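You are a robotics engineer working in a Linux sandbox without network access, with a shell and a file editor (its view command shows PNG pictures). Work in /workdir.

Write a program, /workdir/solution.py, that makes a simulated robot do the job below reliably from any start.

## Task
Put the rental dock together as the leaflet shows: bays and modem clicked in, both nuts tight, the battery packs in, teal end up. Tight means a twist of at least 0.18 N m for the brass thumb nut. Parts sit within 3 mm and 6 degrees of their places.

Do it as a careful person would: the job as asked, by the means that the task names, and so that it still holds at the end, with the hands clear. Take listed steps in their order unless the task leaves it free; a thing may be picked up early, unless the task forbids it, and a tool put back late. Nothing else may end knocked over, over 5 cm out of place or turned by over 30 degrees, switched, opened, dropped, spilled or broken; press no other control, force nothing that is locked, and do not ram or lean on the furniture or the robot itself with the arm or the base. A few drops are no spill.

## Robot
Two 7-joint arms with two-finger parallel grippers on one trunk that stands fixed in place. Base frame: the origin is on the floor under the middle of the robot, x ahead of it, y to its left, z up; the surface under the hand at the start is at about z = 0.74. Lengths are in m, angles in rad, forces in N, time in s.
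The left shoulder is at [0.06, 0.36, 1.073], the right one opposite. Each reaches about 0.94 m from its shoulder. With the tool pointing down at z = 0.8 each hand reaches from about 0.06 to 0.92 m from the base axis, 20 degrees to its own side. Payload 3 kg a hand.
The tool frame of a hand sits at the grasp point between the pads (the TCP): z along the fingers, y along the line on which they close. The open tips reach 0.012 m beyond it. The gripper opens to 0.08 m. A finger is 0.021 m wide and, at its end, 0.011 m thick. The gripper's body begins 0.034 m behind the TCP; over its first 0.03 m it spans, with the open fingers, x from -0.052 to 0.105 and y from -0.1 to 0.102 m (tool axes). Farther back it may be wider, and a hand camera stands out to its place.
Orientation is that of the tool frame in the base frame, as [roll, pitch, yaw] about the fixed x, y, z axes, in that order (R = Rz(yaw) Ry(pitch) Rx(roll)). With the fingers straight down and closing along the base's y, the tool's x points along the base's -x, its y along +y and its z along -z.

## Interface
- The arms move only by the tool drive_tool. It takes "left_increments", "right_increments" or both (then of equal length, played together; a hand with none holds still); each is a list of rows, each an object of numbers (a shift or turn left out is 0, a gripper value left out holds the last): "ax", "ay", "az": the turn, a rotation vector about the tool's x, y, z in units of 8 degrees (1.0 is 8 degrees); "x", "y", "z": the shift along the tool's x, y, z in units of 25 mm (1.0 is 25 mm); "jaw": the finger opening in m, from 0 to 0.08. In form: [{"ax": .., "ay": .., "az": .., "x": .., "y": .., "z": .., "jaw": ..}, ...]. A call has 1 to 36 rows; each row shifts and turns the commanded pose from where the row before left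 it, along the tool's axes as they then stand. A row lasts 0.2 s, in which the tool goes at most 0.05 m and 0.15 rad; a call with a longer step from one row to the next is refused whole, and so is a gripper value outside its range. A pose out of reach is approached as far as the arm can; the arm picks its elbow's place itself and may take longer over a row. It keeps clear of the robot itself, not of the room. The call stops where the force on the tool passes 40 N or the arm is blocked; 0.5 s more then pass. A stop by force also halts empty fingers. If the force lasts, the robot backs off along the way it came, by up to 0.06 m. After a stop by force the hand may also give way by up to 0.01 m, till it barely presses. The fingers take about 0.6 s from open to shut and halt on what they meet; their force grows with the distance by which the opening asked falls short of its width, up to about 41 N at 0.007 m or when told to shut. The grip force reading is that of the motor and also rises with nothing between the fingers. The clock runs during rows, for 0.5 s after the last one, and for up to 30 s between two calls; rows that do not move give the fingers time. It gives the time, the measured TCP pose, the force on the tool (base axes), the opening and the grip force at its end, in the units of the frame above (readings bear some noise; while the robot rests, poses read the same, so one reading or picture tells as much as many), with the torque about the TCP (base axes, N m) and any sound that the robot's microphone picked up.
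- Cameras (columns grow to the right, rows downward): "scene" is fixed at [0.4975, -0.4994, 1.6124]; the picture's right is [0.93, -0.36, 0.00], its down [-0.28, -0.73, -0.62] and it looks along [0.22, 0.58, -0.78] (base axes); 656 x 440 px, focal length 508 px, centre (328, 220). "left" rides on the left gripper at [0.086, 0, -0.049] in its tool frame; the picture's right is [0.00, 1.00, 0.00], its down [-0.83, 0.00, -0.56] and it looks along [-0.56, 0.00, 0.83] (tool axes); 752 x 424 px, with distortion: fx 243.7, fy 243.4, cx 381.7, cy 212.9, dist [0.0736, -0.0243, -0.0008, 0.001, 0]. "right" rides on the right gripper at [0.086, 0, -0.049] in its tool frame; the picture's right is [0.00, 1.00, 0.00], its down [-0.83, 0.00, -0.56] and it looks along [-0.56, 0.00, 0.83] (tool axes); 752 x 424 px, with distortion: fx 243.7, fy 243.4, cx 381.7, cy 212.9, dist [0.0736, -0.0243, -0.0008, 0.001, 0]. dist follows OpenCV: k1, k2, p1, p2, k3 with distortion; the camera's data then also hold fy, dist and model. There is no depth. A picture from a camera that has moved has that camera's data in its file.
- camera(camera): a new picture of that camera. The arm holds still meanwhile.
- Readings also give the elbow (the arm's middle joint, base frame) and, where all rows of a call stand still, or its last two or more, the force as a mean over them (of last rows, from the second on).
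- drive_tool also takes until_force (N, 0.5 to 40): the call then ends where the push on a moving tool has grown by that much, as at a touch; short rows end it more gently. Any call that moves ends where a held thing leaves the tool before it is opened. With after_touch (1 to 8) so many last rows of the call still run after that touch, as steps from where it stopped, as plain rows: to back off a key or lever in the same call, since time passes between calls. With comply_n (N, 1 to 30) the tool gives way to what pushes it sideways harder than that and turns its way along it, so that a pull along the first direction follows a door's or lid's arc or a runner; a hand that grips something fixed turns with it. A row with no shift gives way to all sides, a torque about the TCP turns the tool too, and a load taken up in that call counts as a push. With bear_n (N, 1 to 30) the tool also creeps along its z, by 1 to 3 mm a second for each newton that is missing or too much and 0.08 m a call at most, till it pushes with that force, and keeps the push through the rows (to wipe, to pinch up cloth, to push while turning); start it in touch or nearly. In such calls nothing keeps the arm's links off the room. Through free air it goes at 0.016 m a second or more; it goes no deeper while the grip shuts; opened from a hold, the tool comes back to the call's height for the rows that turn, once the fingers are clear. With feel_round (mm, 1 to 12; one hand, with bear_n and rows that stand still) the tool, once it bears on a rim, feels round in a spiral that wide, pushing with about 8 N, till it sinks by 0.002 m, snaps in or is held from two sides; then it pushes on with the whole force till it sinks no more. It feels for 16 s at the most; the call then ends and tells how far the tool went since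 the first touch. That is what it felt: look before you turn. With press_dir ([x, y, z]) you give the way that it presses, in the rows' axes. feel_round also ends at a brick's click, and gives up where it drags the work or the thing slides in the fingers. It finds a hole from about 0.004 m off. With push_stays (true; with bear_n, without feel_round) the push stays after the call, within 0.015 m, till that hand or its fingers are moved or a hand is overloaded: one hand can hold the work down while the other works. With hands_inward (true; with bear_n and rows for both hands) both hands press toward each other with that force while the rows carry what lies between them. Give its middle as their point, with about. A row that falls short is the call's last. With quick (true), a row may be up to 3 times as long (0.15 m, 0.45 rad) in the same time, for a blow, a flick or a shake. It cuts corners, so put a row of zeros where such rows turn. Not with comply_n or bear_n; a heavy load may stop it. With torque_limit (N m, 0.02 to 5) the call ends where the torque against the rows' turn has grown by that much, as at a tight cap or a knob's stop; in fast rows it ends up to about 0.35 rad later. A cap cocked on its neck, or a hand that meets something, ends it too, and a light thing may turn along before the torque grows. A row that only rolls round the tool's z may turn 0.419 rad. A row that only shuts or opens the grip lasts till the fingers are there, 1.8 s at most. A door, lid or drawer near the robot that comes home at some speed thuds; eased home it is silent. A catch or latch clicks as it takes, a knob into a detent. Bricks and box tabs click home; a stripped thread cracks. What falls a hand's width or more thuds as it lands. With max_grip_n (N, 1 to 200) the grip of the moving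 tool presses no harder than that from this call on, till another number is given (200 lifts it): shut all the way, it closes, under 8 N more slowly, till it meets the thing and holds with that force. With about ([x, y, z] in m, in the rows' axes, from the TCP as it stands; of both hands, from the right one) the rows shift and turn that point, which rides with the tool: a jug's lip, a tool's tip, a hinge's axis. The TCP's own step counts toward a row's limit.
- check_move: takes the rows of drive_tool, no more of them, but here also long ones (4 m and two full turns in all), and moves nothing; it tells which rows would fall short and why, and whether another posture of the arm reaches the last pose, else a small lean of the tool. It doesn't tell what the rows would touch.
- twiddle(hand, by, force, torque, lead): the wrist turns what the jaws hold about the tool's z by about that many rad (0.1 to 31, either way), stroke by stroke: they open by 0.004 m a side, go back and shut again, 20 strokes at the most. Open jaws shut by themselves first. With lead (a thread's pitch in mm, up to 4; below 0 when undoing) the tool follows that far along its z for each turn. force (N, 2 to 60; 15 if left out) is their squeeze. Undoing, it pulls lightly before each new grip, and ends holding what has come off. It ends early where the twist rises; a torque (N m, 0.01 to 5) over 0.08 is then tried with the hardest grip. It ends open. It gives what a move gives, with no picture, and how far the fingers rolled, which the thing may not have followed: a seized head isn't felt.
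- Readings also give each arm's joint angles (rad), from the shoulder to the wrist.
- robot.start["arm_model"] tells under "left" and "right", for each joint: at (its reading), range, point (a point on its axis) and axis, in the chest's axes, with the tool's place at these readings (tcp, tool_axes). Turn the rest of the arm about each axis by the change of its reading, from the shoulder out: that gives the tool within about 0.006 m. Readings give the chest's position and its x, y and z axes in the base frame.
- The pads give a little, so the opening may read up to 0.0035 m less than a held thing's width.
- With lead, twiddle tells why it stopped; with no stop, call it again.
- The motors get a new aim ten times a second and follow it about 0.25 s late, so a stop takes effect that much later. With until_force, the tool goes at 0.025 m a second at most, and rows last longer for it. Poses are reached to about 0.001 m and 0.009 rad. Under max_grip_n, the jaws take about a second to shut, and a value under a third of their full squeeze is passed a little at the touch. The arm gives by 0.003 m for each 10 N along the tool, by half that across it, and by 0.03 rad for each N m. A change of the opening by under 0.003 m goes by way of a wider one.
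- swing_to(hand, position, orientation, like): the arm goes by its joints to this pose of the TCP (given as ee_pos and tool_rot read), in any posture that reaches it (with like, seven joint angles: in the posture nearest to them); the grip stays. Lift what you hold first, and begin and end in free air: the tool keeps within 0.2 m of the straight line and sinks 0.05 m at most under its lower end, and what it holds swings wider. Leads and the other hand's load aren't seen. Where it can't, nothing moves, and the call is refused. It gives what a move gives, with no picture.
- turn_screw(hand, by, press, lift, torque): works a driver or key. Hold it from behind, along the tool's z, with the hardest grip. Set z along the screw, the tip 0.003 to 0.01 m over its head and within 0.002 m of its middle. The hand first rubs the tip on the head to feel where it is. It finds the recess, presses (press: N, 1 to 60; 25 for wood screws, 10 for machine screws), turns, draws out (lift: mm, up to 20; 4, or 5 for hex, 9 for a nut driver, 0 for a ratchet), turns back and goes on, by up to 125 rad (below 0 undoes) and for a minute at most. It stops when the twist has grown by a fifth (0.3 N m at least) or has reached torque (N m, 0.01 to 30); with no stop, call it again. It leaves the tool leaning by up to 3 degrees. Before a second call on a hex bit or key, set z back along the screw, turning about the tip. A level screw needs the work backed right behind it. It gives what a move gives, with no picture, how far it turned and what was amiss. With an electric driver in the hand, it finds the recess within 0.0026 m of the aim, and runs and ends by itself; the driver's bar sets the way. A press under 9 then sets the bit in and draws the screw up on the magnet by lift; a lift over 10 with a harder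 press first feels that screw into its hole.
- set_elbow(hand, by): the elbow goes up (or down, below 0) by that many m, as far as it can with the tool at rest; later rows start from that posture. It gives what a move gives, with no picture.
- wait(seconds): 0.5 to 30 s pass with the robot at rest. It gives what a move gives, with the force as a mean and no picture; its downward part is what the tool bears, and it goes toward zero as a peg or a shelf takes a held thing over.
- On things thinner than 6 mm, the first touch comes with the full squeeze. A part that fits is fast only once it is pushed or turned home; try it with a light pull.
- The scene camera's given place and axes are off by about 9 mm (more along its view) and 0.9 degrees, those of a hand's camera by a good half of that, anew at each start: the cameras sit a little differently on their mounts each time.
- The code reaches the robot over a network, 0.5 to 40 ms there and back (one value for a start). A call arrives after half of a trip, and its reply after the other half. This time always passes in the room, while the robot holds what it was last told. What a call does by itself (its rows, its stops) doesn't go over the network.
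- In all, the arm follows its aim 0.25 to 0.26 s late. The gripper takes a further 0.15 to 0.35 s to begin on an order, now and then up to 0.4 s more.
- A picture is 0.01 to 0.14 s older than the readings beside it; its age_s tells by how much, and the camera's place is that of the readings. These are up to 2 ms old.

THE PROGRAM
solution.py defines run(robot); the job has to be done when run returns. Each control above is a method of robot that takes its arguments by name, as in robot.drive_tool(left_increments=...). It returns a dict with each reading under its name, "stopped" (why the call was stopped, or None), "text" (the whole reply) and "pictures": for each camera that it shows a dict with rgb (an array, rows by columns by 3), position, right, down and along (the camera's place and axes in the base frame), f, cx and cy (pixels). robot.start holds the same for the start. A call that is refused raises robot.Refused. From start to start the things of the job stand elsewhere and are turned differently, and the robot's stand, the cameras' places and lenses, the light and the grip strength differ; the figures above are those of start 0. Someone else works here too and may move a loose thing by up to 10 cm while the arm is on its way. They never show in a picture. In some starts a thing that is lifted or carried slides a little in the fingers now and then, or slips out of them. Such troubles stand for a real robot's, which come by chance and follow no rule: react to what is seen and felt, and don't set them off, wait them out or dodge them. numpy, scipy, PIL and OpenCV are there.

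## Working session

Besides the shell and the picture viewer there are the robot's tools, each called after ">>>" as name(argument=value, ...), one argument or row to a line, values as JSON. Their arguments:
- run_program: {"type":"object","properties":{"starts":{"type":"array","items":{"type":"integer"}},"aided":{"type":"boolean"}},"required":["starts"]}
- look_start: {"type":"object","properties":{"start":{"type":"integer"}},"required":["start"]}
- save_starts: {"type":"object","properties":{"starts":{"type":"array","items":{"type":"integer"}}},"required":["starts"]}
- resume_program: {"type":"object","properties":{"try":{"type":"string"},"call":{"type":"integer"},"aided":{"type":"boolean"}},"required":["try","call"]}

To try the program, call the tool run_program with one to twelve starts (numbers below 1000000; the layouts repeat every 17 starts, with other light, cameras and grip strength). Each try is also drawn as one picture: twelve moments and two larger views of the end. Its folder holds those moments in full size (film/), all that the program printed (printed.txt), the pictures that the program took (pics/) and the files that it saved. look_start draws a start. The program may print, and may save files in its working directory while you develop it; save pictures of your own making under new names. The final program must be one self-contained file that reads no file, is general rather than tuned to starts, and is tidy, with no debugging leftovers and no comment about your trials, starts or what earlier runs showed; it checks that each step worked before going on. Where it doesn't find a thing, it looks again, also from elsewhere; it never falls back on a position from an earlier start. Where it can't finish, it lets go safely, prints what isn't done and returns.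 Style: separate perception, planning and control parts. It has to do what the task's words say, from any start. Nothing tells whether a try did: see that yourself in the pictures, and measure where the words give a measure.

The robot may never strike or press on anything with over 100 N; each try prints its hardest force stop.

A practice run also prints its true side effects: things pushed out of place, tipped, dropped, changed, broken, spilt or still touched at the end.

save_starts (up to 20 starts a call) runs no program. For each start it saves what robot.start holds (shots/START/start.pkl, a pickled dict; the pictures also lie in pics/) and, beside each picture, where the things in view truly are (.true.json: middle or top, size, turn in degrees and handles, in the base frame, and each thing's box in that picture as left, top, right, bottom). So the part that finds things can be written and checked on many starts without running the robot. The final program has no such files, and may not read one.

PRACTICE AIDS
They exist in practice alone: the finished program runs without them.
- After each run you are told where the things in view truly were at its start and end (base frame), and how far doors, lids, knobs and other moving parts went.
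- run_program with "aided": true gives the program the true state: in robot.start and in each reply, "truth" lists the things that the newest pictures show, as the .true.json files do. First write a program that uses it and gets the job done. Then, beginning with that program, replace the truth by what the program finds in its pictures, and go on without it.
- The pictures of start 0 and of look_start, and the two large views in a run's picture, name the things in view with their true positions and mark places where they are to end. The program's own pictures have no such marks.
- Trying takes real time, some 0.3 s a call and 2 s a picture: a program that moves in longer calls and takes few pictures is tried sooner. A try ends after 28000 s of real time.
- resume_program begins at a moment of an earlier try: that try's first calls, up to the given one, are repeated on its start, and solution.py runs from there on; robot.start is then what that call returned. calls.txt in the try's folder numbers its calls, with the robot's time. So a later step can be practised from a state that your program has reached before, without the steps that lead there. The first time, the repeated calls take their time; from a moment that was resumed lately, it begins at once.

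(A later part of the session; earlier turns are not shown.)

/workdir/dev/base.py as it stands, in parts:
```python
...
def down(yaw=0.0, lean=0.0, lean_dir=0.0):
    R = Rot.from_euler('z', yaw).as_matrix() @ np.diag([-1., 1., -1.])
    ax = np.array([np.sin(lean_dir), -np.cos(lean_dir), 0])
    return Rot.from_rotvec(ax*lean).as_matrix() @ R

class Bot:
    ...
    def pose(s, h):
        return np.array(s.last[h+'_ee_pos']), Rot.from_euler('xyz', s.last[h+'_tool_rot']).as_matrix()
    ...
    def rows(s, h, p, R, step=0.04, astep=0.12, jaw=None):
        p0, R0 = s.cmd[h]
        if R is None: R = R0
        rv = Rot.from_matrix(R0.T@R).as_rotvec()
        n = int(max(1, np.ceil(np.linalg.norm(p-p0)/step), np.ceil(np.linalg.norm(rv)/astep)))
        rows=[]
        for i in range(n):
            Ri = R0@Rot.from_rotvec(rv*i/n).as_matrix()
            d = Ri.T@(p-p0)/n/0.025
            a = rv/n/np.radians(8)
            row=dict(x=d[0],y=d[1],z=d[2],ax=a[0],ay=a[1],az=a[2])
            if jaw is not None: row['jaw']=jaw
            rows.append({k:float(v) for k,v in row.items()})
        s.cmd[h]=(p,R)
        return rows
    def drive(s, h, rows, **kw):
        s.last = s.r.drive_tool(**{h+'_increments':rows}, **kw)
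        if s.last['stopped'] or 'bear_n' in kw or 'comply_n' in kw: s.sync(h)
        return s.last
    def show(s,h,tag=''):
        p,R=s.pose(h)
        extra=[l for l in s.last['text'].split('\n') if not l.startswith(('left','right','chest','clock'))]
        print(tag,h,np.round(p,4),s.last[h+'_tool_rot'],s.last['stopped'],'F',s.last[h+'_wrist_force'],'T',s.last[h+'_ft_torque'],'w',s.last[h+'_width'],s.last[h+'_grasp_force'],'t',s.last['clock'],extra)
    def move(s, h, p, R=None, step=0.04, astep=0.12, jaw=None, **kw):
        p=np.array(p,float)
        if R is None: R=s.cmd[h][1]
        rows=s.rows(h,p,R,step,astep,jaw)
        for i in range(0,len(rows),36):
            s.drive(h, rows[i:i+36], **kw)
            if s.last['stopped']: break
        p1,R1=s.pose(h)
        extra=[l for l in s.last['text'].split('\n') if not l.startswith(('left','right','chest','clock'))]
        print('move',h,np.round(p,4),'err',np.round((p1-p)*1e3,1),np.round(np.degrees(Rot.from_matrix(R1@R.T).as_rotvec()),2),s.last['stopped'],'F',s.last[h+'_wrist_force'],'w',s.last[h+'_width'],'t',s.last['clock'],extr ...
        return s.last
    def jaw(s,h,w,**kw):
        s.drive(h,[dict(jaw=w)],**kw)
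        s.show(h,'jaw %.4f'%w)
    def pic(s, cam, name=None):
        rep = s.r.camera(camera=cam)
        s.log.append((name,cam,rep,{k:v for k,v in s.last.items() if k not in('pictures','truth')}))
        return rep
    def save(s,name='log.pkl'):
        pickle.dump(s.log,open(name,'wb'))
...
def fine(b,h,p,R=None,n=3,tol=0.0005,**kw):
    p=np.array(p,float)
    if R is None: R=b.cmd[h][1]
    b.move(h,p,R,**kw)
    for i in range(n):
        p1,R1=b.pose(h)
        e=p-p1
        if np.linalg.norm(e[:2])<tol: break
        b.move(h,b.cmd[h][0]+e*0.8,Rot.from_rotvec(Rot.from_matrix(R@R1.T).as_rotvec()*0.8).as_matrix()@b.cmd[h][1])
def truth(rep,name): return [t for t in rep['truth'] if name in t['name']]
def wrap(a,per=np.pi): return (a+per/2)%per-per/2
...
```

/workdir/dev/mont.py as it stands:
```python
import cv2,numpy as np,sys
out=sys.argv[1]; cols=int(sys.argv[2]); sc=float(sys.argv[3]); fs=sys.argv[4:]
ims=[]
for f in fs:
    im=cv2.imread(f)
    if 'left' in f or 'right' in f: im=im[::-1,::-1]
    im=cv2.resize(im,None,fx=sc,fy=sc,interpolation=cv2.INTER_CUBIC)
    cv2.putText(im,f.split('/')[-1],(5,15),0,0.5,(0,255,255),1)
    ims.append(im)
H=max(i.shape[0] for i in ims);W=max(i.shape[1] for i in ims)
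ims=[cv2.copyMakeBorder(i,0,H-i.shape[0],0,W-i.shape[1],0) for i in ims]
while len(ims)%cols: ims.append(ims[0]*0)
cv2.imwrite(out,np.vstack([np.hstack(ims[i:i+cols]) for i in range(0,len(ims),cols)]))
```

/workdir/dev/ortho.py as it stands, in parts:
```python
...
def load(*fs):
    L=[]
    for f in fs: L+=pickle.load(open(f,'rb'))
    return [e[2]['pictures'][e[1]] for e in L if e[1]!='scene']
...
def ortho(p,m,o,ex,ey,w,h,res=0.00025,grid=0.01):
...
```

View /workdir/tmp/a.png

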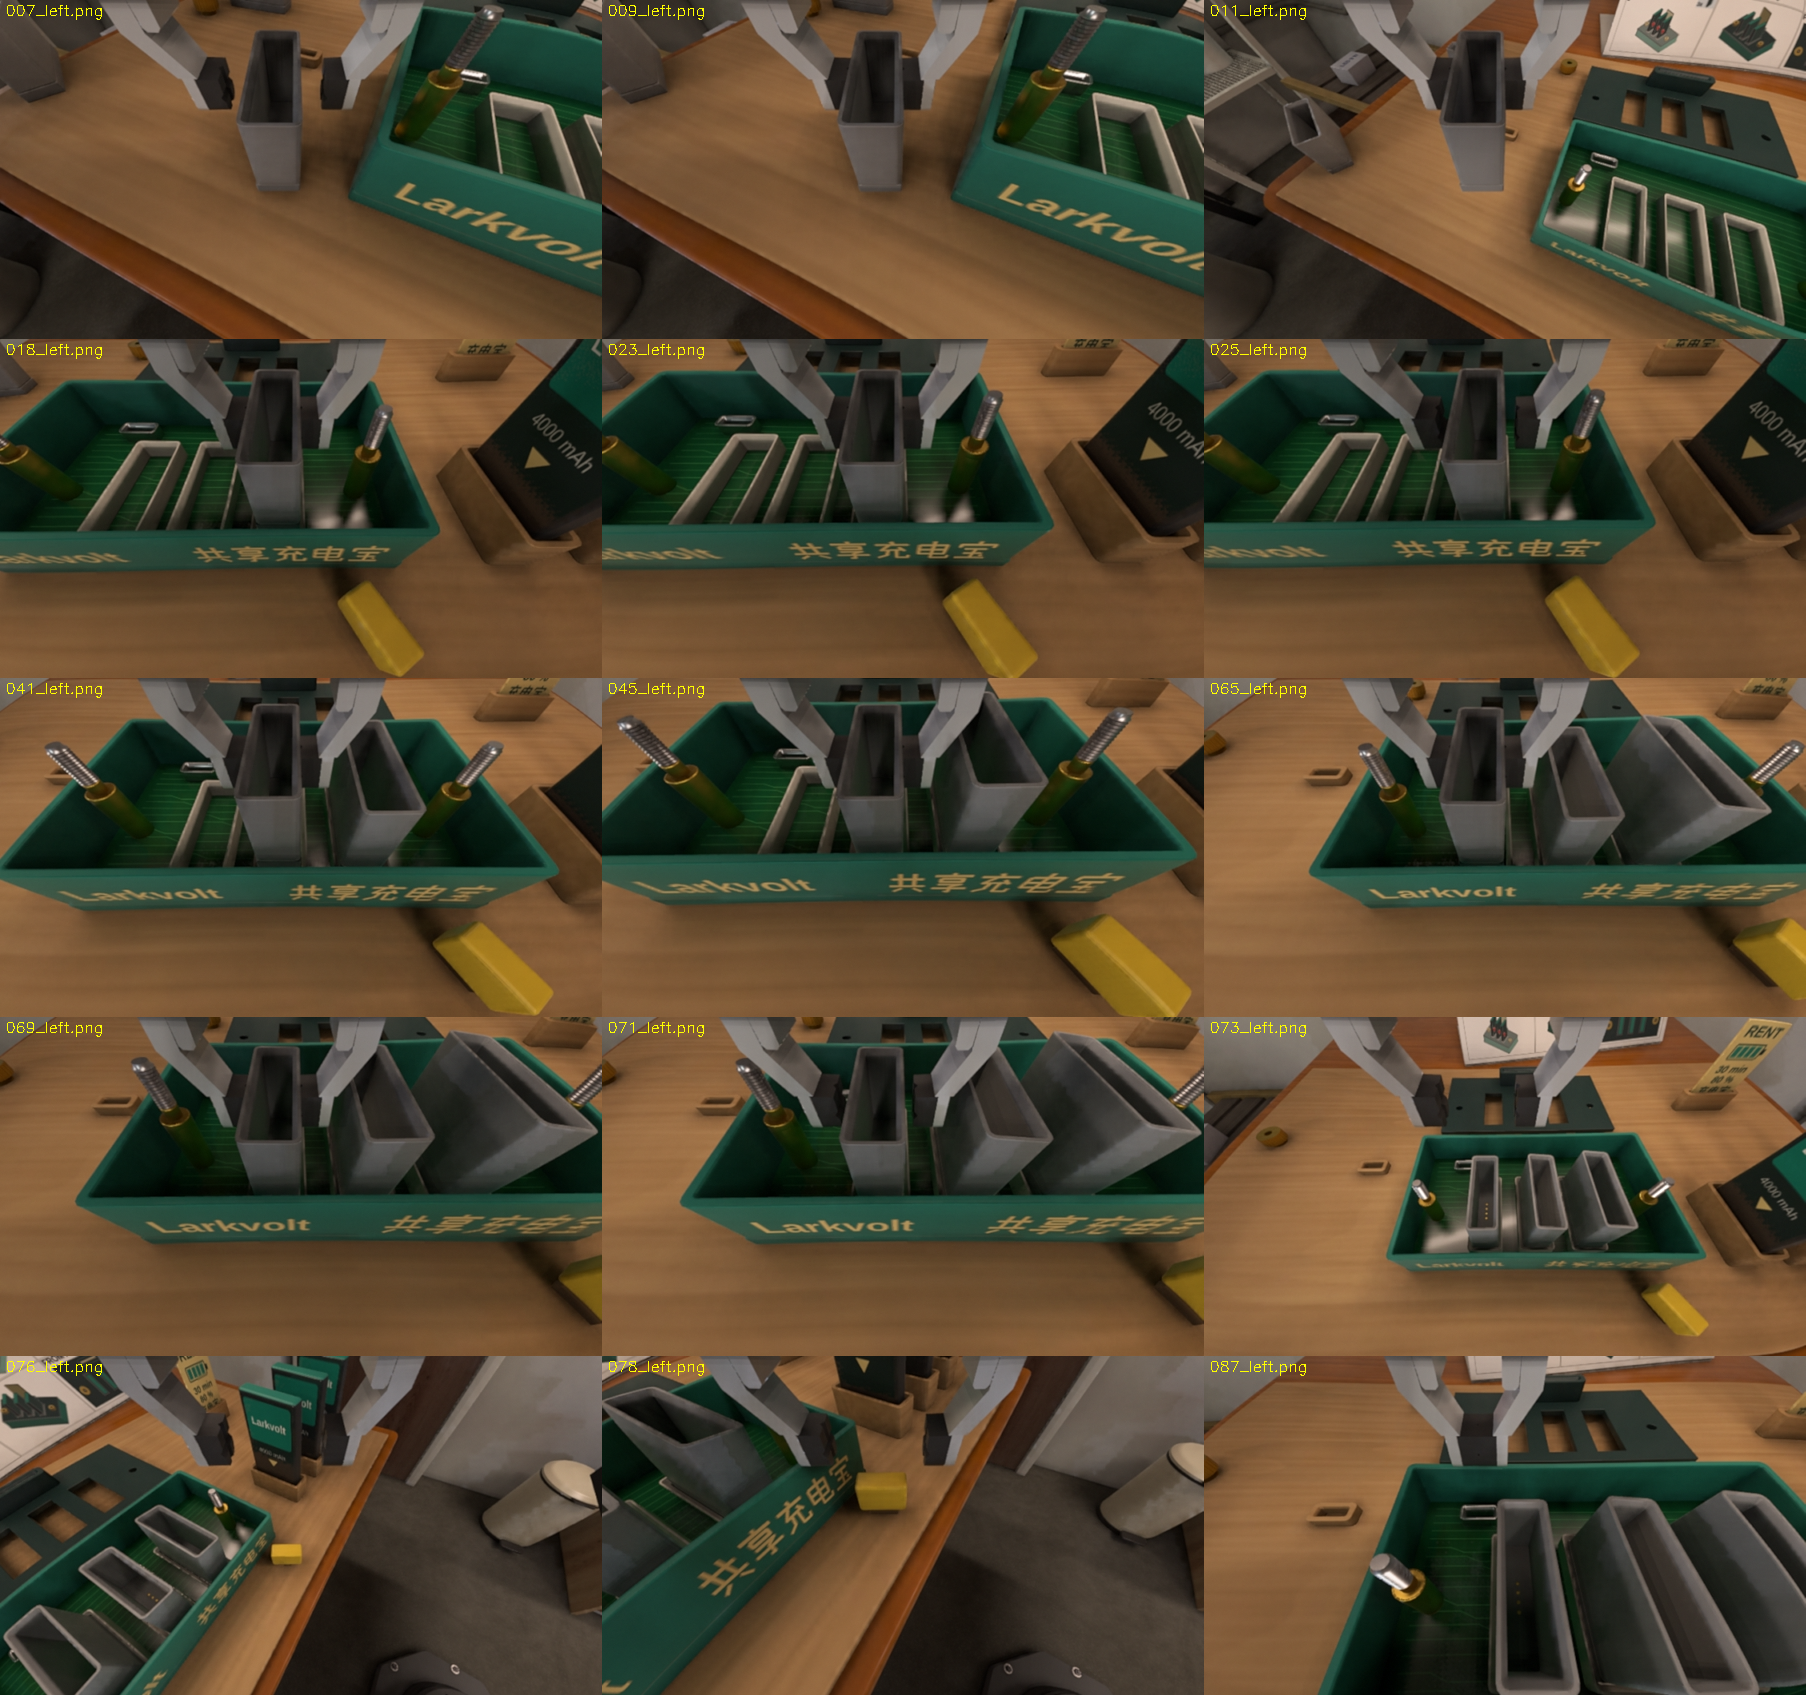

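```bash
cd /workdir; sed -n '2,8p' runs/005_start0/printed.txt | cut -c1-200; python3 - <<'E'
import pickle
L=pickle.load(open('runs/005_start0/log.pkl','rb'))
for i in (0,1,2,20,21,22): print(i,{k:v for k,v in L[i][3].items() if k in('left_ee_pos','left_wrist_force','left_ft_torque','left_width')})
E
python3 - <<'E'
import cv2,numpy as np
a=cv2.imread('/workdir/shots/15/pics/000_scene.png')[0:160,130:530]
b=cv2.imread('/workdir/shots/13/pics/000_scene.png')[0:270,0:220]
c=cv2.imread('/workdir/shots/10/pics/000_scene.png')[0:230,240:480]
a=cv2.resize(a,None,fx=3.5,fy=3.5,interpolation=cv2.INTER_CUBIC)
b=cv2.resize(b,(700,859),interpolation=cv2.INTER_CUBIC)[190:];c=cv2.resize(c,(700,669),interpolation=cv2.INTER_CUBIC)
cv2.imwrite('/workdir/tmp/a.png',np.vstack([a,np.hstack([b,c])]))
E
```

```text
move left [0.607 0.225 0.88 ] err [ 0.3 -1.2 -0.9] [0.07 0.35 0.1 ] None F [0.3, -0.5, -0.1] w 0.045 t 3.9 
move left [0.607 0.225 0.792] err [-0.3 -1.   1. ] [-0.15  0.12 -0.07] None F [-6.2, 2.7, 8.2] w 0.045 t 5.4 
move left [0.6072 0.2258 0.7912] err [-0.  -1.5  1.9] [-0.11 -0.15 -0.25] None F [-0.3, -1.0, 3.0] w 0.045 t 6.1 
move left [0.6071 0.2264 0.7903] err [-0.2 -1.1  1.9] [-0.51 -0.15 -0.11] None F [-2.6, 0.3, 5.4] w 0.045 t 6.8 
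jaw 0.0000 left [0.6073 0.2256 0.7921] [-3.136, 0.004, -2.723] None F [-1.6, 1.1, 4.9] T [-0.37, -0.18, -0.07] w 0.0226 40.9 t 8.7 []
move left [0.607 0.225 0.89 ] err [-0.8 -0.3 -0.7] [-0.03 -0.06  0.  ] None F [-0.6, 0.0, -0.5] w 0.0226 t 10.2 
move left [0.635 0.015 0.89 ] err [ 2.5 -0.6 -0.9] [ 0.32 -0.   -0.02] None F [-0.7, 0.5, -0.3] w 0.0226 t 11.9 
0 {'left_ee_pos': [0.6069, 0.2253, 0.7922], 'left_wrist_force': [-2.6, 0.3, 5.4], 'left_ft_torque': [-0.33, -0.14, -0.19], 'left_width': 0.045}
1 {'left_ee_pos': [0.6073, 0.2256, 0.7921], 'left_wrist_force': [-1.6, 1.1, 4.9], 'left_ft_torque': [-0.37, -0.18, -0.07], 'left_width': 0.0226}
2 {'left_ee_pos': [0.6062, 0.2247, 0.8893], 'left_wrist_force': [-0.6, 0.0, -0.5], 'left_ft_torque': [0.01, 0.01, -0.02], 'left_width': 0.0226}
20 {'left_ee_pos': [0.635, 0.106, 0.8893], 'left_wrist_force': [1.0, -0.9, -0.5], 'left_ft_torque': [-0.05, 0.01, -0.02], 'left_width': 0.0344}
21 {'left_ee_pos': [0.5557, -0.0278, 0.899], 'left_wrist_force': [-0.9, 0.5, 0.1], 'left_ft_torque': [0.01, 0.0, 0.02], 'left_width': 0.0457}
22 {'left_ee_pos': [0.5557, -0.0278, 0.8057], 'left_wrist_force': [-2.4, 1.5, 3.5], 'left_ft_torque': [0.04, -0.1, 0.03], 'left_width': 0.0453}
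```

View /workdir/tmp/a.png

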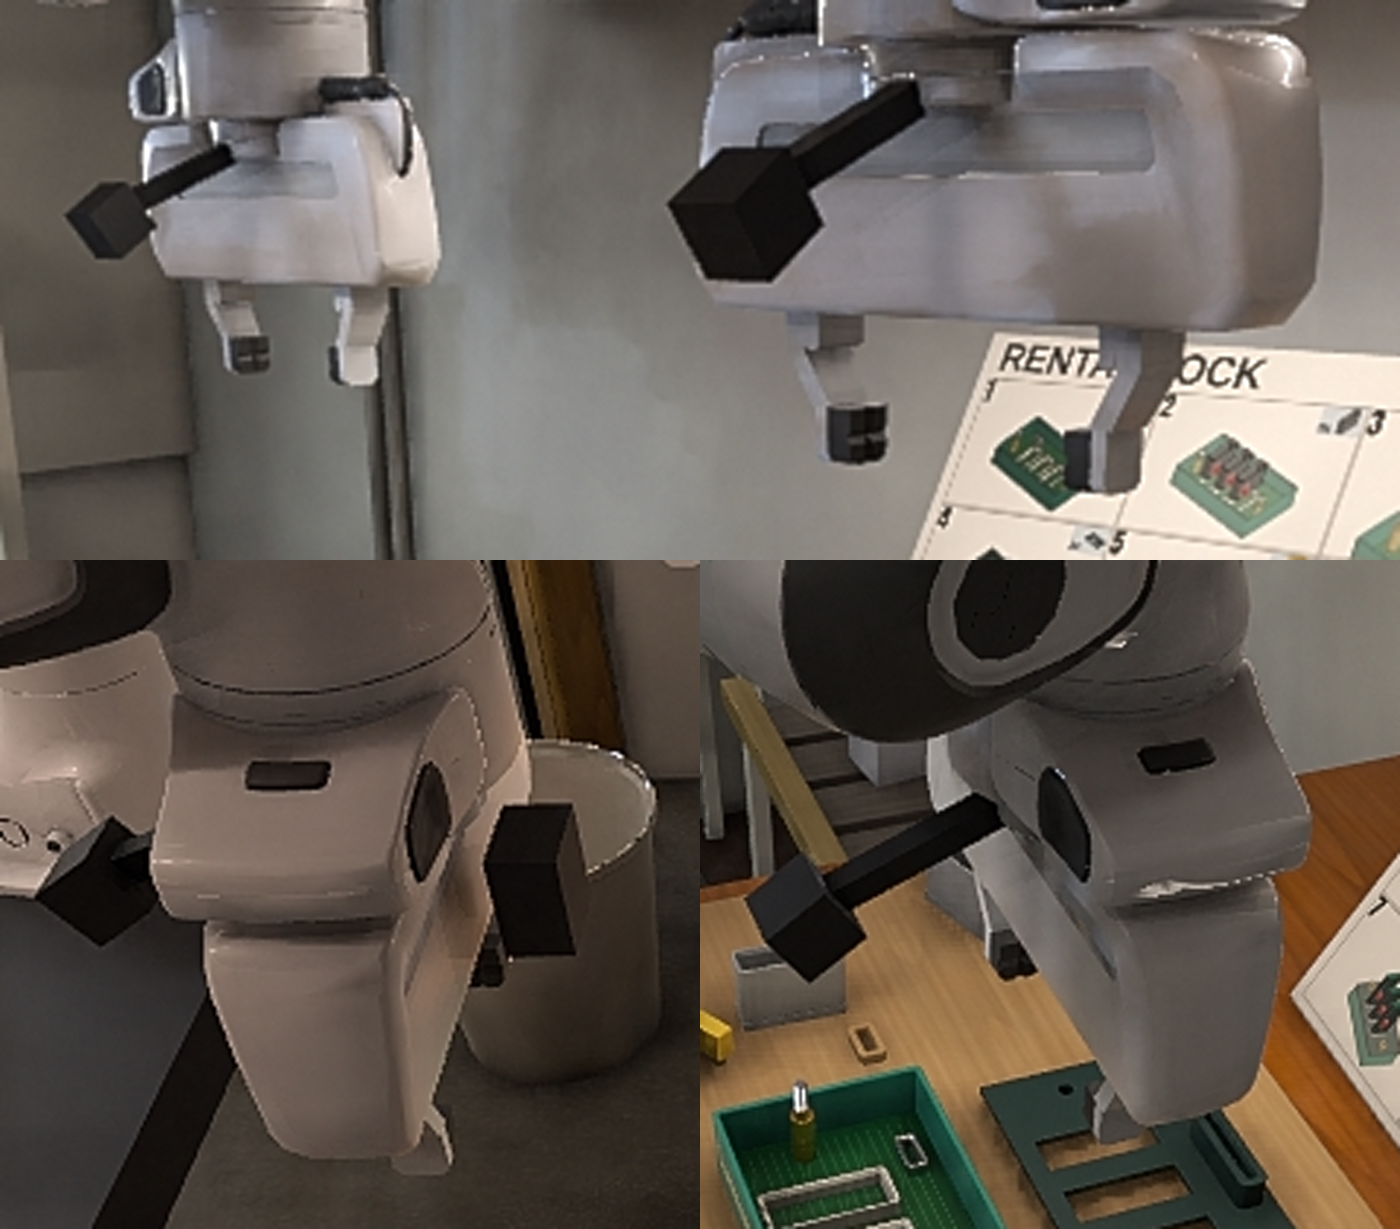

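```bash
cd /workdir; python3 - <<'E'
import sys; sys.path.insert(0,'dev')
from ortho import *
P=load('runs/005_start0/log.pkl'); m=np.array([-9.077,3.13,-3.468,0.693,-0.051,0.306])
ims=[ortho(P[i],m,[0.635,y,0.80],[0,-1,0],[0,0,-1],0.025,0.045,0.00015,0.005) for i,y in [(0,0.155),(3,-0.035),(4,-0.035),(7,-0.035)]]
P=load('runs/004_start0/log.pkl')
ims.append(ortho(P[5],m,[0.635,-0.035,0.80],[-1,0,0],[0,0,-1],0.025,0.045,0.00015,0.005))
cv2.imwrite('tmp/a.png',np.hstack(ims))
E
```

```text
(no output)
```

View /workdir/tmp/a.png

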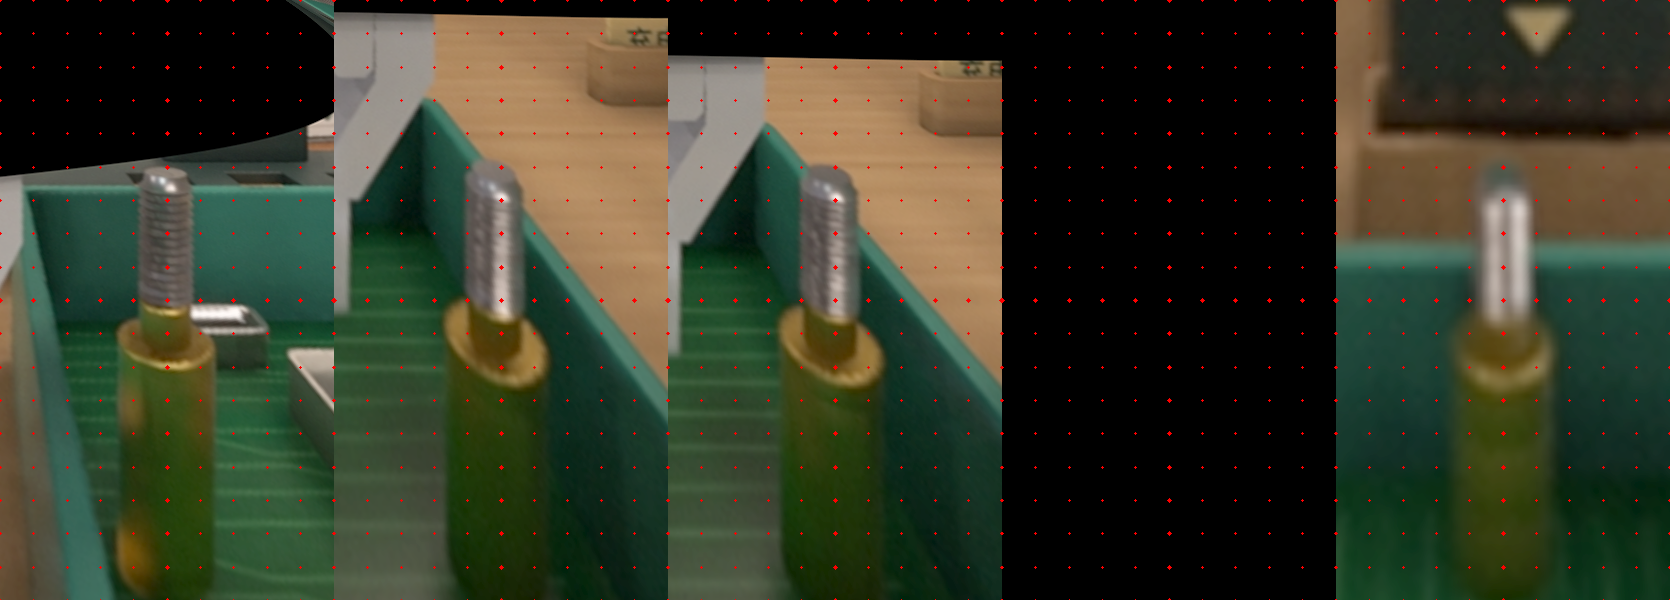

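```bash
cd /workdir; python3 - <<'E'
s=open('dev/base.py').read()
s=s.replace("""        extra=[l for l in s.last['text'].split('\\n') if not l.startswith(('left','right','chest','clock'))]""","""        extra=[l for l in s.last['text'].split('\\n') if not l.startswith(('left','right','chest','clock','stops so','stopped in'))]""")
s=s.replace("s.last['stopped'],'F'","(s.last['stopped'] or '').split(';')[0][:110],'F'")
s=s.replace("        print('move',h","        if s.last['stopped'] or extra or np.linalg.norm(s.last[h+'_wrist_force'])>2.5 or np.linalg.norm(p1-p)>0.004: print('move',h")
open('dev/base.py','w').write(s)
E
cat > dev/e4.py <<'E'
def probe(b,h,p,R,d=0.03,tag=''):
    fine(b,h,p,R,step=0.02)
    b.move(h,b.cmd[h][0]-[0,0,d],step=0.001,until_force=3); b.show(h,'PROBE '+tag)
    b.move(h,p)
def run(robot):
    b=Bot(robot)
    h='right'
    b.move(h,[0.625,-0.305,0.95],down(),jaw=0)
    probe(b,h,[0.625,-0.305,0.85],down(),tag='body y75 on pack')
    probe(b,h,[0.625,-0.327,0.85],down(),tag='body y97 on pack')
    b.move(h,[0.625,-0.327,0.95],down())
    b.move(h,[0.625+0.095,-0.23,0.95],down())
    probe(b,h,[0.625+0.095,-0.23,0.85],down(),0.05,tag='camera on pack')
    b.move(h,[0.625+0.095,-0.23,0.95],down())
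    b.move(h,[0.625-0.07,-0.23,0.95],down())
    probe(b,h,[0.625-0.07,-0.23,0.85],down(),0.06,tag='back box on pack')
    b.move(h,[0.625-0.07,-0.23,0.95],down())
    b.move('right',[0.45,-0.45,1.05],down(),jaw=0.08)
    h='left'
    C=np.array([0.65,0.06,0])
    for k,(x,y,yaw) in enumerate([(0.607,0.225,-66),(0.794,0.343,-175),(0.594,0.43,150)]):
        R=down(wrap(np.radians(yaw+90)))
        b.move(h,[x,y,0.88],R,jaw=0.045)
        fine(b,h,[x,y,0.796],R,step=0.02)
        b.jaw(h,0)
        off=b.pose(h)[0]-[x,y,0.748]
        b.move(h,[x,y,0.89],step=0.02)
        t=C+[-0.015,(k-1)*0.045,0]
        b.move(h,t+[0,0,0.89],down())
        fine(b,h,t+[0,0,0.771+off[2]],down(),step=0.02); b.show(h,'above')
        b.drive(h,[{}]*4,bear_n=25); b.show(h,'bear %.4f'%(b.pose(h)[0][2]-off[2]))
        b.jaw(h,0.034)
        b.move(h,t+[0,0,0.89],step=0.02); r=b.pic(h); print([(t['centre'],t['yaw']) for t in truth(r,'bay')+truth(r,'case')])
    b.move(h,[0.635,0.23,0.89],down(),jaw=0)
    probe(b,h,[0.635,0.23,0.805],down(),tag='body y75 on stud')
    b.move(h,[0.635,0.23,0.89],down())
    x,y=0.556,-0.028
    R=down(np.radians(30))
    b.move(h,[x,y,0.90],R,jaw=0.028)
    fine(b,h,[x,y,0.79],R,step=0.02)
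    b.pic(h)
    b.move(h,[x,y,0.778],R,step=0.002,until_force=3)
    b.pic(h)
    b.jaw(h,0); b.pic(h)
    b.move(h,[x,y,0.89],step=0.02); b.pic(h)
    b.move(h,[0.65,0.3,0.89],down(np.pi/2))
    b.move(h,[0.65,0.3,0.78],down(np.pi/2),step=0.02)
    b.move(h,[0.65,0.3,0.77],step=0.002,until_force=2); b.show(h)
    b.jaw(h,0.04); b.move(h,[0.65,0.3,0.85])
    b.move(h,[0.70,0.3,0.85],down(0,0.0));b.move(h,[0.66,0.3,0.795],down(0,0.3)); b.pic(h)
    b.move(h,[0.65,0.3,0.85],down()); b.pic(h)
    b.save()
E
cat dev/base.py dev/e4.py > solution.py
```

```text
(no output)
```

>>> run_program(
  starts=[0],
  aided=true,
)

```text
start 0: the program ran to its end; ended at 123 s after 88 calls; force stops 4, the hardest at 46 N; side effects: none; picture: runs/006_start0/film.png
truly, at the start (base frame, m): dock cover middle [0.82, 0.06, 0.771], turned -90.0 degrees; rent sign middle [0.815, -0.2, 0.803], turned -90.0 degrees; slim battery pack middle [0.625, -0.12, 0.808], turned -90.0 degrees; slim battery pack middle [0.625, -0.175, 0.808], turned -90.0 degrees; slim battery pack middle [0.625, -0.23, 0.808], turned -90.0 degrees; charging bay middle [0.607, 0.225, 0.773], turned -66.0 degrees; charging bay middle [0.794, 0.343, 0.773], turned -175.0 degrees; charging bay middle [0.594, 0.43, 0.773], turned 150.0 degrees; modem plug middle [0.556, -0.028, 0.763], turned 30.0 degrees; brass thumb nut middle [0.88, 0.21, 0.756], turned -152.0 degrees; brass thumb nut middle [0.752, 0.389, 0.756], turned 79.0 degrees; rental dock case middle [0.65, 0.06, 0.783], turned -90.0 degrees; rental dock board middle [0.735, 0.06, 0.758], turned -90.0 degrees
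truly, at the end (base frame, m): dock cover middle [0.82, 0.06, 0.771], turned -90.0 degrees; rent sign middle [0.815, -0.2, 0.803], turned -90.0 degrees; slim battery pack middle [0.626, -0.12, 0.808], turned -90.0 degrees; slim battery pack middle [0.625, -0.175, 0.808], turned -90.0 degrees; slim battery pack middle [0.625, -0.23, 0.808], turned -90.0 degrees; charging bay middle [0.635, 0.015, 0.785], turned -90.0 degrees; charging bay middle [0.635, 0.061, 0.785], turned -90.0 degrees; charging bay middle [0.635, 0.106, 0.785], turned 90.0 degrees; modem plug middle [0.556, -0.028, 0.763], turned 31.0 degrees; brass thumb nut middle [0.88, 0.21, 0.756], turned -151.0 degrees; brass thumb nut middle [0.752, 0.389, 0.756], turned 80.0 degrees; rental dock case middle [0.65, 0.061, 0.783], turned -90.0 degrees; rental dock board middle [0.735, 0.06, 0.758], turned -90.0 degrees
1, -0.6] T [-0.03, -0.02, -0.02] w 0.0344 0.1 t 90.8 []
move left [0.635 0.105 0.89 ] err [ 0.3  0.2 -8.9] [-0.06 -0.11  0.  ]  F [0.7, 0.2, -0.5] w 0.0344 t 92.3 
[([0.635, 0.015, 0.785], -90.0), ([0.635, 0.061, 0.785], -90.0), ([0.635, 0.106, 0.785], 90.0), ([0.65, 0.061, 0.783], -90.0)]
move left [0.635 0.23  0.89 ] err [ 1.  -0.5 -7.3] [ 0.21 -0.17  0.09]  F [0.2, 0.5, -0.2] w 0.0003 t 93.7 
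move left [0.635 0.23  0.805] err [ 0.  -0.4 -7.4] [ 0.26 -0.17  0.21]  F [-0.5, 0.6, -0.4] w 0.0003 t 95.2 
move left [0.635 0.23  0.775] err [ 0.2 -0.3 18.9] [ 0.21 -0.17  0.21] stopped in row 6 (left hand): the force on the tool changed by as much as was asked F [-0.3, -0.4, 0.3] w 0.0003 t 96.9 
PROBE body y75 on stud left [0.6352 0.2297 0.7939] [3.138, 0.003, -3.138] stopped in row 6 (left hand): the force on the tool changed by as much as was asked F [-0.3, -0.4, 0.3] T [-0.04, 0.0, -0.01] w 0.0003 28.4 t 96.9 []
move left [ 0.556 -0.028  0.79 ] err [ 3.7 -7.7 32.7] [-6.02 -4.32 -1.2 ] stopped in row 6 (left hand): the force on the tool passed its limit at 46 N (the readings are from after the  F [0.0, -1.2, 1.0] w 0.0281 t 102.8 
move left [ 0.5567 -0.0295  0.7965] err [ 4.2 -8.7 27.9] [-4.03 -3.33 -1.14] stopped in row 1 (left hand): the force on the tool passed its limit at 44 N (the readings are from after the  F [-0.1, -1.0, 1.8] w 0.0281 t 103.7 
move left [ 0.557  -0.03    0.7969] err [ 4.6 -9.8 26.2] [-4.98 -3.72 -1.28] stopped in row 1 (left hand): the force on the tool passed its limit at 42 N (the readings are from after the  F [0.1, -2.3, 0.9] w 0.0281 t 104.6 
move left [ 0.5571 -0.0304  0.7966] err [ 5.1 -9.4 27.6] [-4.19 -3.36 -1.35] stopped in row 1 (left hand): the force on the tool passed its limit at 44 N (the readings are from after the  F [-0.4, -1.1, 0.5] w 0.0281 t 105.5 
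move left [ 0.556 -0.028  0.778] err [ 6.6 -9.4 47.1] [-4.84 -4.09 -1.55] stopped in row 2 (left hand): the force on the tool changed by as much as was asked F [-0.2, 0.8, -0.2] w 0.0281 t 106.5 
jaw 0.0000 left [ 0.5628 -0.0379  0.8259] [-3.042, 0.023, -2.644]  F [-0.2, 0.1, 1.9] T [-0.14, -0.09, 0.01] w 0.0001 31.7 t 107.6 []
move left [0.65 0.3  0.89] err [ 0.7 -2.1  3.4] [0.69 0.66 0.11]  F [0.3, 0.0, 0.0] w 0.0001 t 111.3 
 left [0.6482 0.3006 0.7725] [3.13, 0.012, -1.569]  F [0.4, -0.1, -0.5] T [0.01, -0.02, 0.01] w 0.0001 31.4 t 114.8 []
jaw 0.0400 left [0.6482 0.3006 0.7724] [3.13, 0.012, -1.569]  F [-0.1, -0.9, 0.2] T [-0.02, 0.0, 0.0] w 0.0401 0.1 t 115.9 []
```

```bash
cd /workdir; R=$(ls -d runs/*|tail -1); grep -v "^jaw" $R/printed.txt | sed 's/stopped in row . *(.* hand): the force on the tool/ /' | cut -c1-250;  P=$R/pics; python3 dev/mont.py tmp/a.png 3 0.8 $(ls $P/*_left.png | tail -6)
```

```text
move right [ 0.6252 -0.3043  0.821 ] err [ 0.2 -0.2 22.3] [-0.04  0.21  0.37]   changed by as much as was asked F [-0.1, 0.0, 0.7] w 0.0003 t 6.4 
PROBE body y75 on pack right [ 0.6254 -0.3045  0.8433] [3.141, -0.002, -3.138]   changed by as much as was asked F [-0.1, 0.0, 0.7] T [0.04, -0.01, -0.02] w 0.0003 27.5 t 6.4 []
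move right [ 0.625 -0.327  0.82 ] err [ 0.   0.3 13.8] [ 0.02 -0.   -0.32] stopped in row 18 (right hand): the force on the tool changed by as much as was asked F [0.0, -0.5, 0.0] w 0.0003 t 12.2 
PROBE body y97 on pack right [ 0.625  -0.3267  0.8338] [-3.142, 0.0, 3.136] stopped in row 18 (right hand): the force on the tool changed by as much as was asked F [0.0, -0.5, 0.0] T [0.03, -0.01, 0.01] w 0.0003 28.4 t 12.2 []
move right [ 0.7201 -0.2286  0.7998] err [-0.7 -0.3 19.3] [ 0.04 -0.4   0.16] stopped in row 34 (right hand): the force on the tool changed by as much as was asked F [-0.3, -0.4, 0.3] w 0.0003 t 24.7 
PROBE camera on pack right [ 0.7194 -0.2289  0.8191] [-3.142, 0.003, -3.14] stopped in row 34 (right hand): the force on the tool changed by as much as was asked F [-0.3, -0.4, 0.3] T [-0.02, -0.01, -0.02] w 0.0003 28.5 t 24.7 []
move right [ 0.5544 -0.231   0.7889] err [ 0.6  0.3 40.7] [-0.07  0.25 -0.25] stopped in row 22 (right hand): the force on the tool changed by as much as was asked F [-0.5, -0.6, 0.2] w 0.0003 t 35.3 
PROBE back box on pack right [ 0.555  -0.2307  0.8296] [3.14, -0.002, 3.136] stopped in row 22 (right hand): the force on the tool changed by as much as was asked F [-0.5, -0.6, 0.2] T [0.02, -0.02, -0.01] w 0.0003 28.7 t 35.3 []
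above left [0.6354 0.0152 0.8182] [3.138, 0.0, -3.14]  F [-0.2, 0.4, -1.1] T [-0.01, -0.01, 0.01] w 0.0225 40.6 t 50.0 []
bear 0.7599 left [0.6349 0.0148 0.8079] [3.138, 0.003, -3.14]  F [-7.7, 1.8, 16.2] T [0.09, 0.03, 0.0] w 0.0225 41.3 t 51.3 ['heard: snap']
move left [0.635 0.015 0.89 ] err [ 1.5  0.7 -9.2] [-0.11 -0.   -0.  ]  F [0.6, -0.8, -0.3] w 0.0344 t 54.7 
[([0.635, 0.015, 0.785], -90.0), ([0.794, 0.343, 0.773], -175.0), ([0.594, 0.43, 0.773], 150.0), ([0.65, 0.06, 0.783], -90.0)]
move left [0.794 0.343 0.88 ] err [ 2.3  0.  -9.7] [-0.42  0.17 -0.46]  F [0.1, 0.3, 0.4] w 0.0452 t 57.9 
move left [0.794 0.343 0.796] err [  1.6   0.3 -10.1] [-0.28 -0.06 -0.23]  F [0.2, -0.2, 0.3] w 0.0452 t 59.4 
move left [0.7927 0.3428 0.8041] err [  1.5   0.8 -11.4] [-0.03  0.29 -0.36]  F [0.1, -0.5, -0.2] w 0.0452 t 60.1 
move left [0.7926 0.3423 0.8067] err [ 1.8  0.7 -9.9] [-0.15 -0.11  0.07]  F [-0.2, -0.4, -0.6] w 0.0452 t 60.8 
move left [0.794 0.343 0.89 ] err [ 1.9  0.3 -9.8] [-0.17  0.12 -0.1 ]  F [-0.5, -0.1, 0.1] w 0.0224 t 63.9 
move left [0.635 0.06  0.89 ] err [ 0.1  0.2 -9.1] [-0.09  0.4  -0.61]  F [0.0, 0.3, 0.1] w 0.0224 t 67.2 
move left [0.635 0.06  0.819] err [ 0.3  0.4 -5.5] [-0.09  0.29 -0.21]  F [-1.0, 0.2, 4.6] w 0.0224 t 68.6 
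above left [0.6353 0.0604 0.8135] [-3.14, -0.005, 3.138]  F [-1.0, 0.2, 4.6] T [0.02, 0.04, 0.02] w 0.0224 41.1 t 68.6 []
bear 0.7601 left [0.6353 0.0601 0.8081] [3.14, -0.002, 3.14]  F [-10.3, 5.0, 23.2] T [0.16, 0.1, -0.01] w 0.0224 41.5 t 69.9 ['heard: snap']
move left [0.635 0.06  0.89 ] err [ -0.7   1.2 -12.1] [-0.   -0.11  0.  ]  F [-0.1, 0.2, 0.8] w 0.0344 t 73.4 
[([0.635, 0.015, 0.785], -90.0), ([0.635, 0.06, 0.785], -90.0), ([0.594, 0.43, 0.773], 150.0), ([0.65, 0.06, 0.783], -90.0)]
move left [0.594 0.43  0.88 ] err [  1.8   0.8 -13.8] [-0.2  -0.12 -0.09]  F [0.7, -1.0, -0.3] w 0.0456 t 75.9 
move left [0.594 0.43  0.796] err [  1.2   0.6 -11.7] [-0.14 -0.02 -0.09]  F [-0.3, -0.4, 0.3] w 0.0456 t 77.4 
move left [0.593  0.4295 0.8054] err [  1.3   1.5 -12.8] [-0.26 -0.04 -0.28]  F [-0.4, 0.6, -0.3] w 0.0456 t 78.1 
move left [0.5928 0.4287 0.8081] err [  1.1   1.6 -13.1] [-0.28 -0.11 -0.45]  F [-0.3, -0.7, 0.6] w 0.0456 t 78.8 
move left [0.594 0.43  0.89 ] err [  0.2   1.4 -11.6] [-0.28 -0.11 -0.04]  F [-1.0, 0.2, -0.3] w 0.0223 t 82.3 
move left [0.635 0.105 0.89 ] err [  1.1   1.3 -10.3] [-0.21  0.   -0.21]  F [0.0, 0.8, -0.1] w 0.0223 t 84.6 
move left [0.635  0.105  0.8179] err [ 0.7  0.7 -6.8] [-0.21  0.11 -0.21]  F [-6.2, 1.9, 11.9] w 0.0223 t 85.9 
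move left [0.6344 0.1044 0.8233] err [  1.2   1.3 -12.2] [-0.37  0.09 -0.37]  F [0.1, 0.5, 0.3] w 0.0223 t 86.7 
move left [0.634  0.1039 0.8288] err [  0.7   1.3 -11.7] [-0.42 -0.2  -0.01]  F [0.8, 0.4, 0.4] w 0.0223 t 87.4 
above left [0.6347 0.1052 0.8171] [-3.14, 0.005, -3.136]  F [0.8, 0.4, 0.4] T [0.0, 0.02, 0.04] w 0.0223 41.3 t 87.4 []
bear 0.7600 left [0.6348 0.1056 0.8069] [-3.141, -0.002, -3.136]  F [-6.5, 4.5, 18.4] T [0.18, 0.31, -0.03] w 0.0223 40.6 t 88.7 ['heard: snap']
move left [0.635 0.105 0.89 ] err [ 0.3  0.2 -8.9] [-0.06 -0.11  0.  ]  F [0.7, 0.2, -0.5] w 0.0344 t 92.3 
[([0.635, 0.015, 0.785], -90.0), ([0.635, 0.061, 0.785], -90.0), ([0.635, 0.106, 0.785], 90.0), ([0.65, 0.061, 0.783], -90.0)]
move left [0.635 0.23  0.89 ] err [ 1.  -0.5 -7.3] [ 0.21 -0.17  0.09]  F [0.2, 0.5, -0.2] w 0.0003 t 93.7 
move left [0.635 0.23  0.805] err [ 0.  -0.4 -7.4] [ 0.26 -0.17  0.21]  F [-0.5, 0.6, -0.4] w 0.0003 t 95.2 
move left [0.635 0.23  0.775] err [ 0.2 -0.3 18.9] [ 0.21 -0.17  0.21]   changed by as much as was asked F [-0.3, -0.4, 0.3] w 0.0003 t 96.9 
PROBE body y75 on stud left [0.6352 0.2297 0.7939] [3.138, 0.003, -3.138]   changed by as much as was asked F [-0.3, -0.4, 0.3] T [-0.04, 0.0, -0.01] w 0.0003 28.4 t 96.9 []
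move left [ 0.556 -0.028  0.79 ] err [ 3.7 -7.7 32.7] [-6.02 -4.32 -1.2 ]   passed its limit at 46 N (the readings are from after the  F [0.0, -1.2, 1.0] w 0.0281 t 102.8 
move left [ 0.5567 -0.0295  0.7965] err [ 4.2 -8.7 27.9] [-4.03 -3.33 -1.14]   passed its limit at 44 N (the readings are from after the  F [-0.1, -1.0, 1.8] w 0.0281 t 103.7 
move left [ 0.557  -0.03    0.7969] err [ 4.6 -9.8 26.2] [-4.98 -3.72 -1.28]   passed its limit at 42 N (the readings are from after the  F [0.1, -2.3, 0.9] w 0.0281 t 104.6 
move left [ 0.5571 -0.0304  0.7966] err [ 5.1 -9.4 27.6] [-4.19 -3.36 -1.35]   passed its limit at 44 N (the readings are from after the  F [-0.4, -1.1, 0.5] w 0.0281 t 105.5 
move left [ 0.556 -0.028  0.778] err [ 6.6 -9.4 47.1] [-4.84 -4.09 -1.55]   changed by as much as was asked F [-0.2, 0.8, -0.2] w 0.0281 t 106.5 
move left [0.65 0.3  0.89] err [ 0.7 -2.1  3.4] [0.69 0.66 0.11]  F [0.3, 0.0, 0.0] w 0.0001 t 111.3 
 left [0.6482 0.3006 0.7725] [3.13, 0.012, -1.569]  F [0.4, -0.1, -0.5] T [0.01, -0.02, 0.01] w 0.0001 31.4 t 114.8 []
```

View /workdir/tmp/a.png

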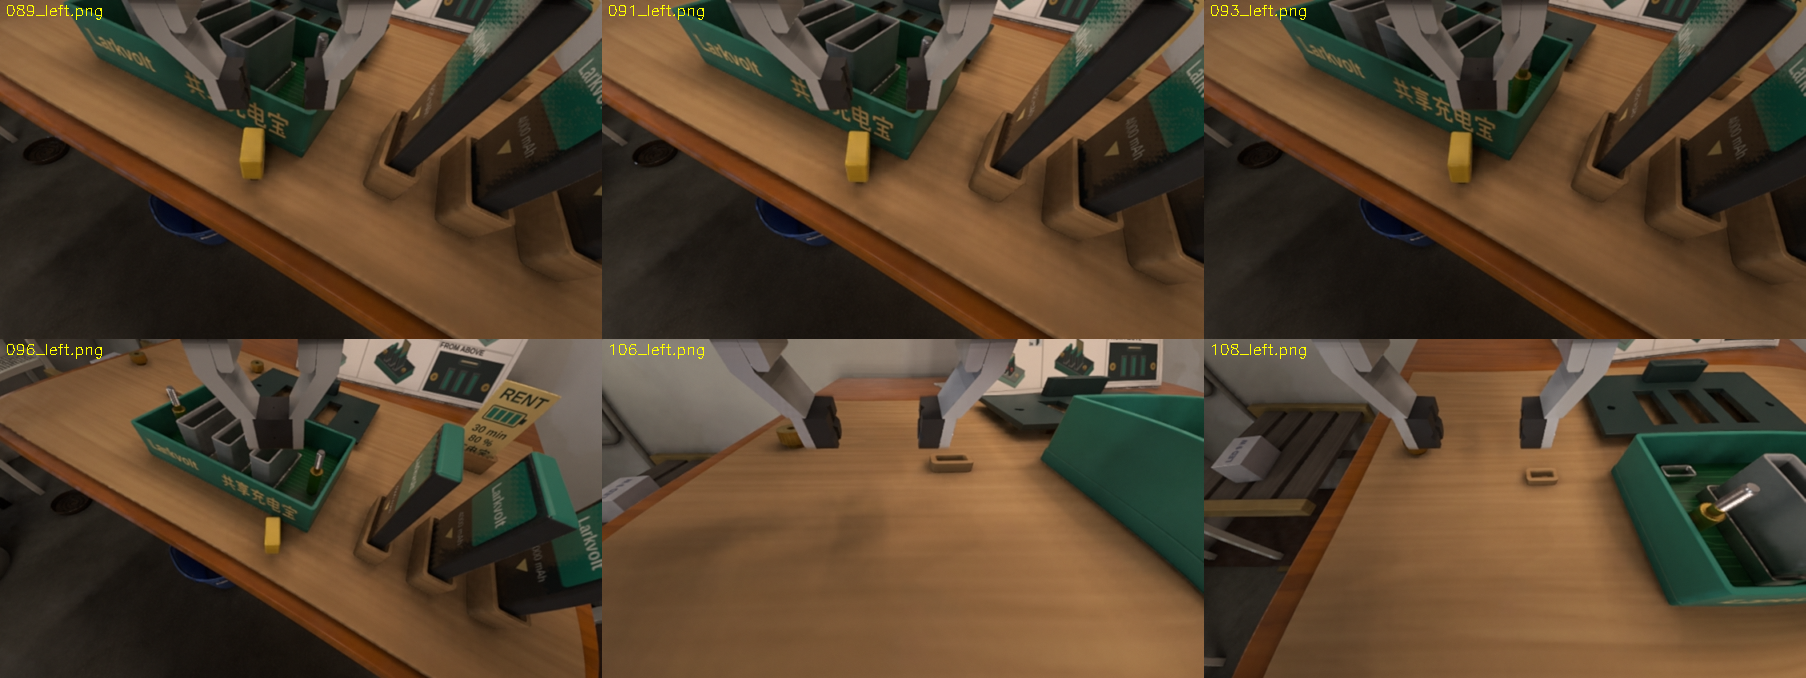

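```bash
cd /workdir; python3 - <<'E'
s=open('dev/base.py').read()
s=s.replace("        p0, R0 = s.cmd[h]\n","        p0, R0 = s.pose(h)\n")
s=s.replace("""        b.move(h,b.cmd[h][0]+e*0.8,Rot.from_rotvec(Rot.from_matrix(R@R1.T).as_rotvec()*0.8).as_matrix()@b.cmd[h][1])""","""        if b.last['stopped']: break
        b.move(h,p,R)""")
s=s.replace("if s.last['stopped'] or extra or np","if kw.pop('q',0)==0 and (s.last['stopped'] and 'until_force' not in kw) or extra or np").replace(" or np.linalg.norm(p1-p)>0.004","")
open('dev/base.py','w').write(s)
E
cat > dev/e5.py <<'E'
def run(robot):
    b=Bot(robot)
    b.move('right',[0.45,-0.45,1.05],down())
    h='left'
    C=np.array([0.65,0.06,0])
    # move bay away
    R=down(np.radians(24))
    b.move(h,[0.607,0.225,0.88],R,jaw=0.04); fine(b,h,[0.607,0.225,0.798],R,step=0.02); b.jaw(h,0)
    b.move(h,[0.607,0.225,0.82]); b.move(h,[0.70,0.43,0.82],down()); b.move(h,[0.70,0.43,0.79],step=0.002,until_force=3); b.jaw(h,0.04); b.move(h,[0.7,0.43,0.88])
    S=np.array([0.635,0.155,0.819])
    b.move(h,[0.635,0.23,0.88],down(),jaw=0)
    out=[]
    for x,y in [(0,-20),(0,-25),(0,-29),(0,-35),(0,-50),(0,-65),(0,-85),(0,-92),(0,-100),(0,-107),(15,-60),(22,-60),(28,-60),(34,-60),(-22,-60),(-28,-60),(-34,-60),(22,-90),(28,-90),(-45,-40),(-45,-25),(-45,0),(-54,0),(-60,0),(50,0),(80,0),(92,0),(104,0),(112,0),(92,-18),(92,-24),(0,75),(0,92),(0,102)]:
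        ang=np.arctan2(y,-x)  # direction of the stud in hand-forward frame
        yaw=wrap(-np.pi/2-ang,2*np.pi)
        if abs(x)<40 and y<0: yaw=0
        if y>50: yaw=np.pi*0.9
        R=down(yaw)
        p=S-R@np.array([x,y,0])*1e-3
        z0=0.822 if abs(y)<36 and abs(x)<20 else 0.80
        cur=b.pose(h)[0]; b.move(h,[cur[0],cur[1],0.85])
        cy=np.arctan2(*(-b.pose(h)[1][[1,0],0]))
        if abs(yaw-cy)>2: b.move(h,[p[0],p[1],0.85],down((yaw+cy)/2))
        b.move(h,[p[0],p[1],0.85],R)
        fine(b,h,[p[0],p[1],z0],R,n=1)
        b.move(h,[p[0],p[1],0.763],step=0.0015,until_force=3)
        print('PROBE',x,y,round((0.819-b.pose(h)[0][2])*1e3,1),bool(b.last['stopped']),b.last[h+'_ft_torque'])
E
cat dev/base.py dev/e5.py > solution.py
```

```text
(no output)
```

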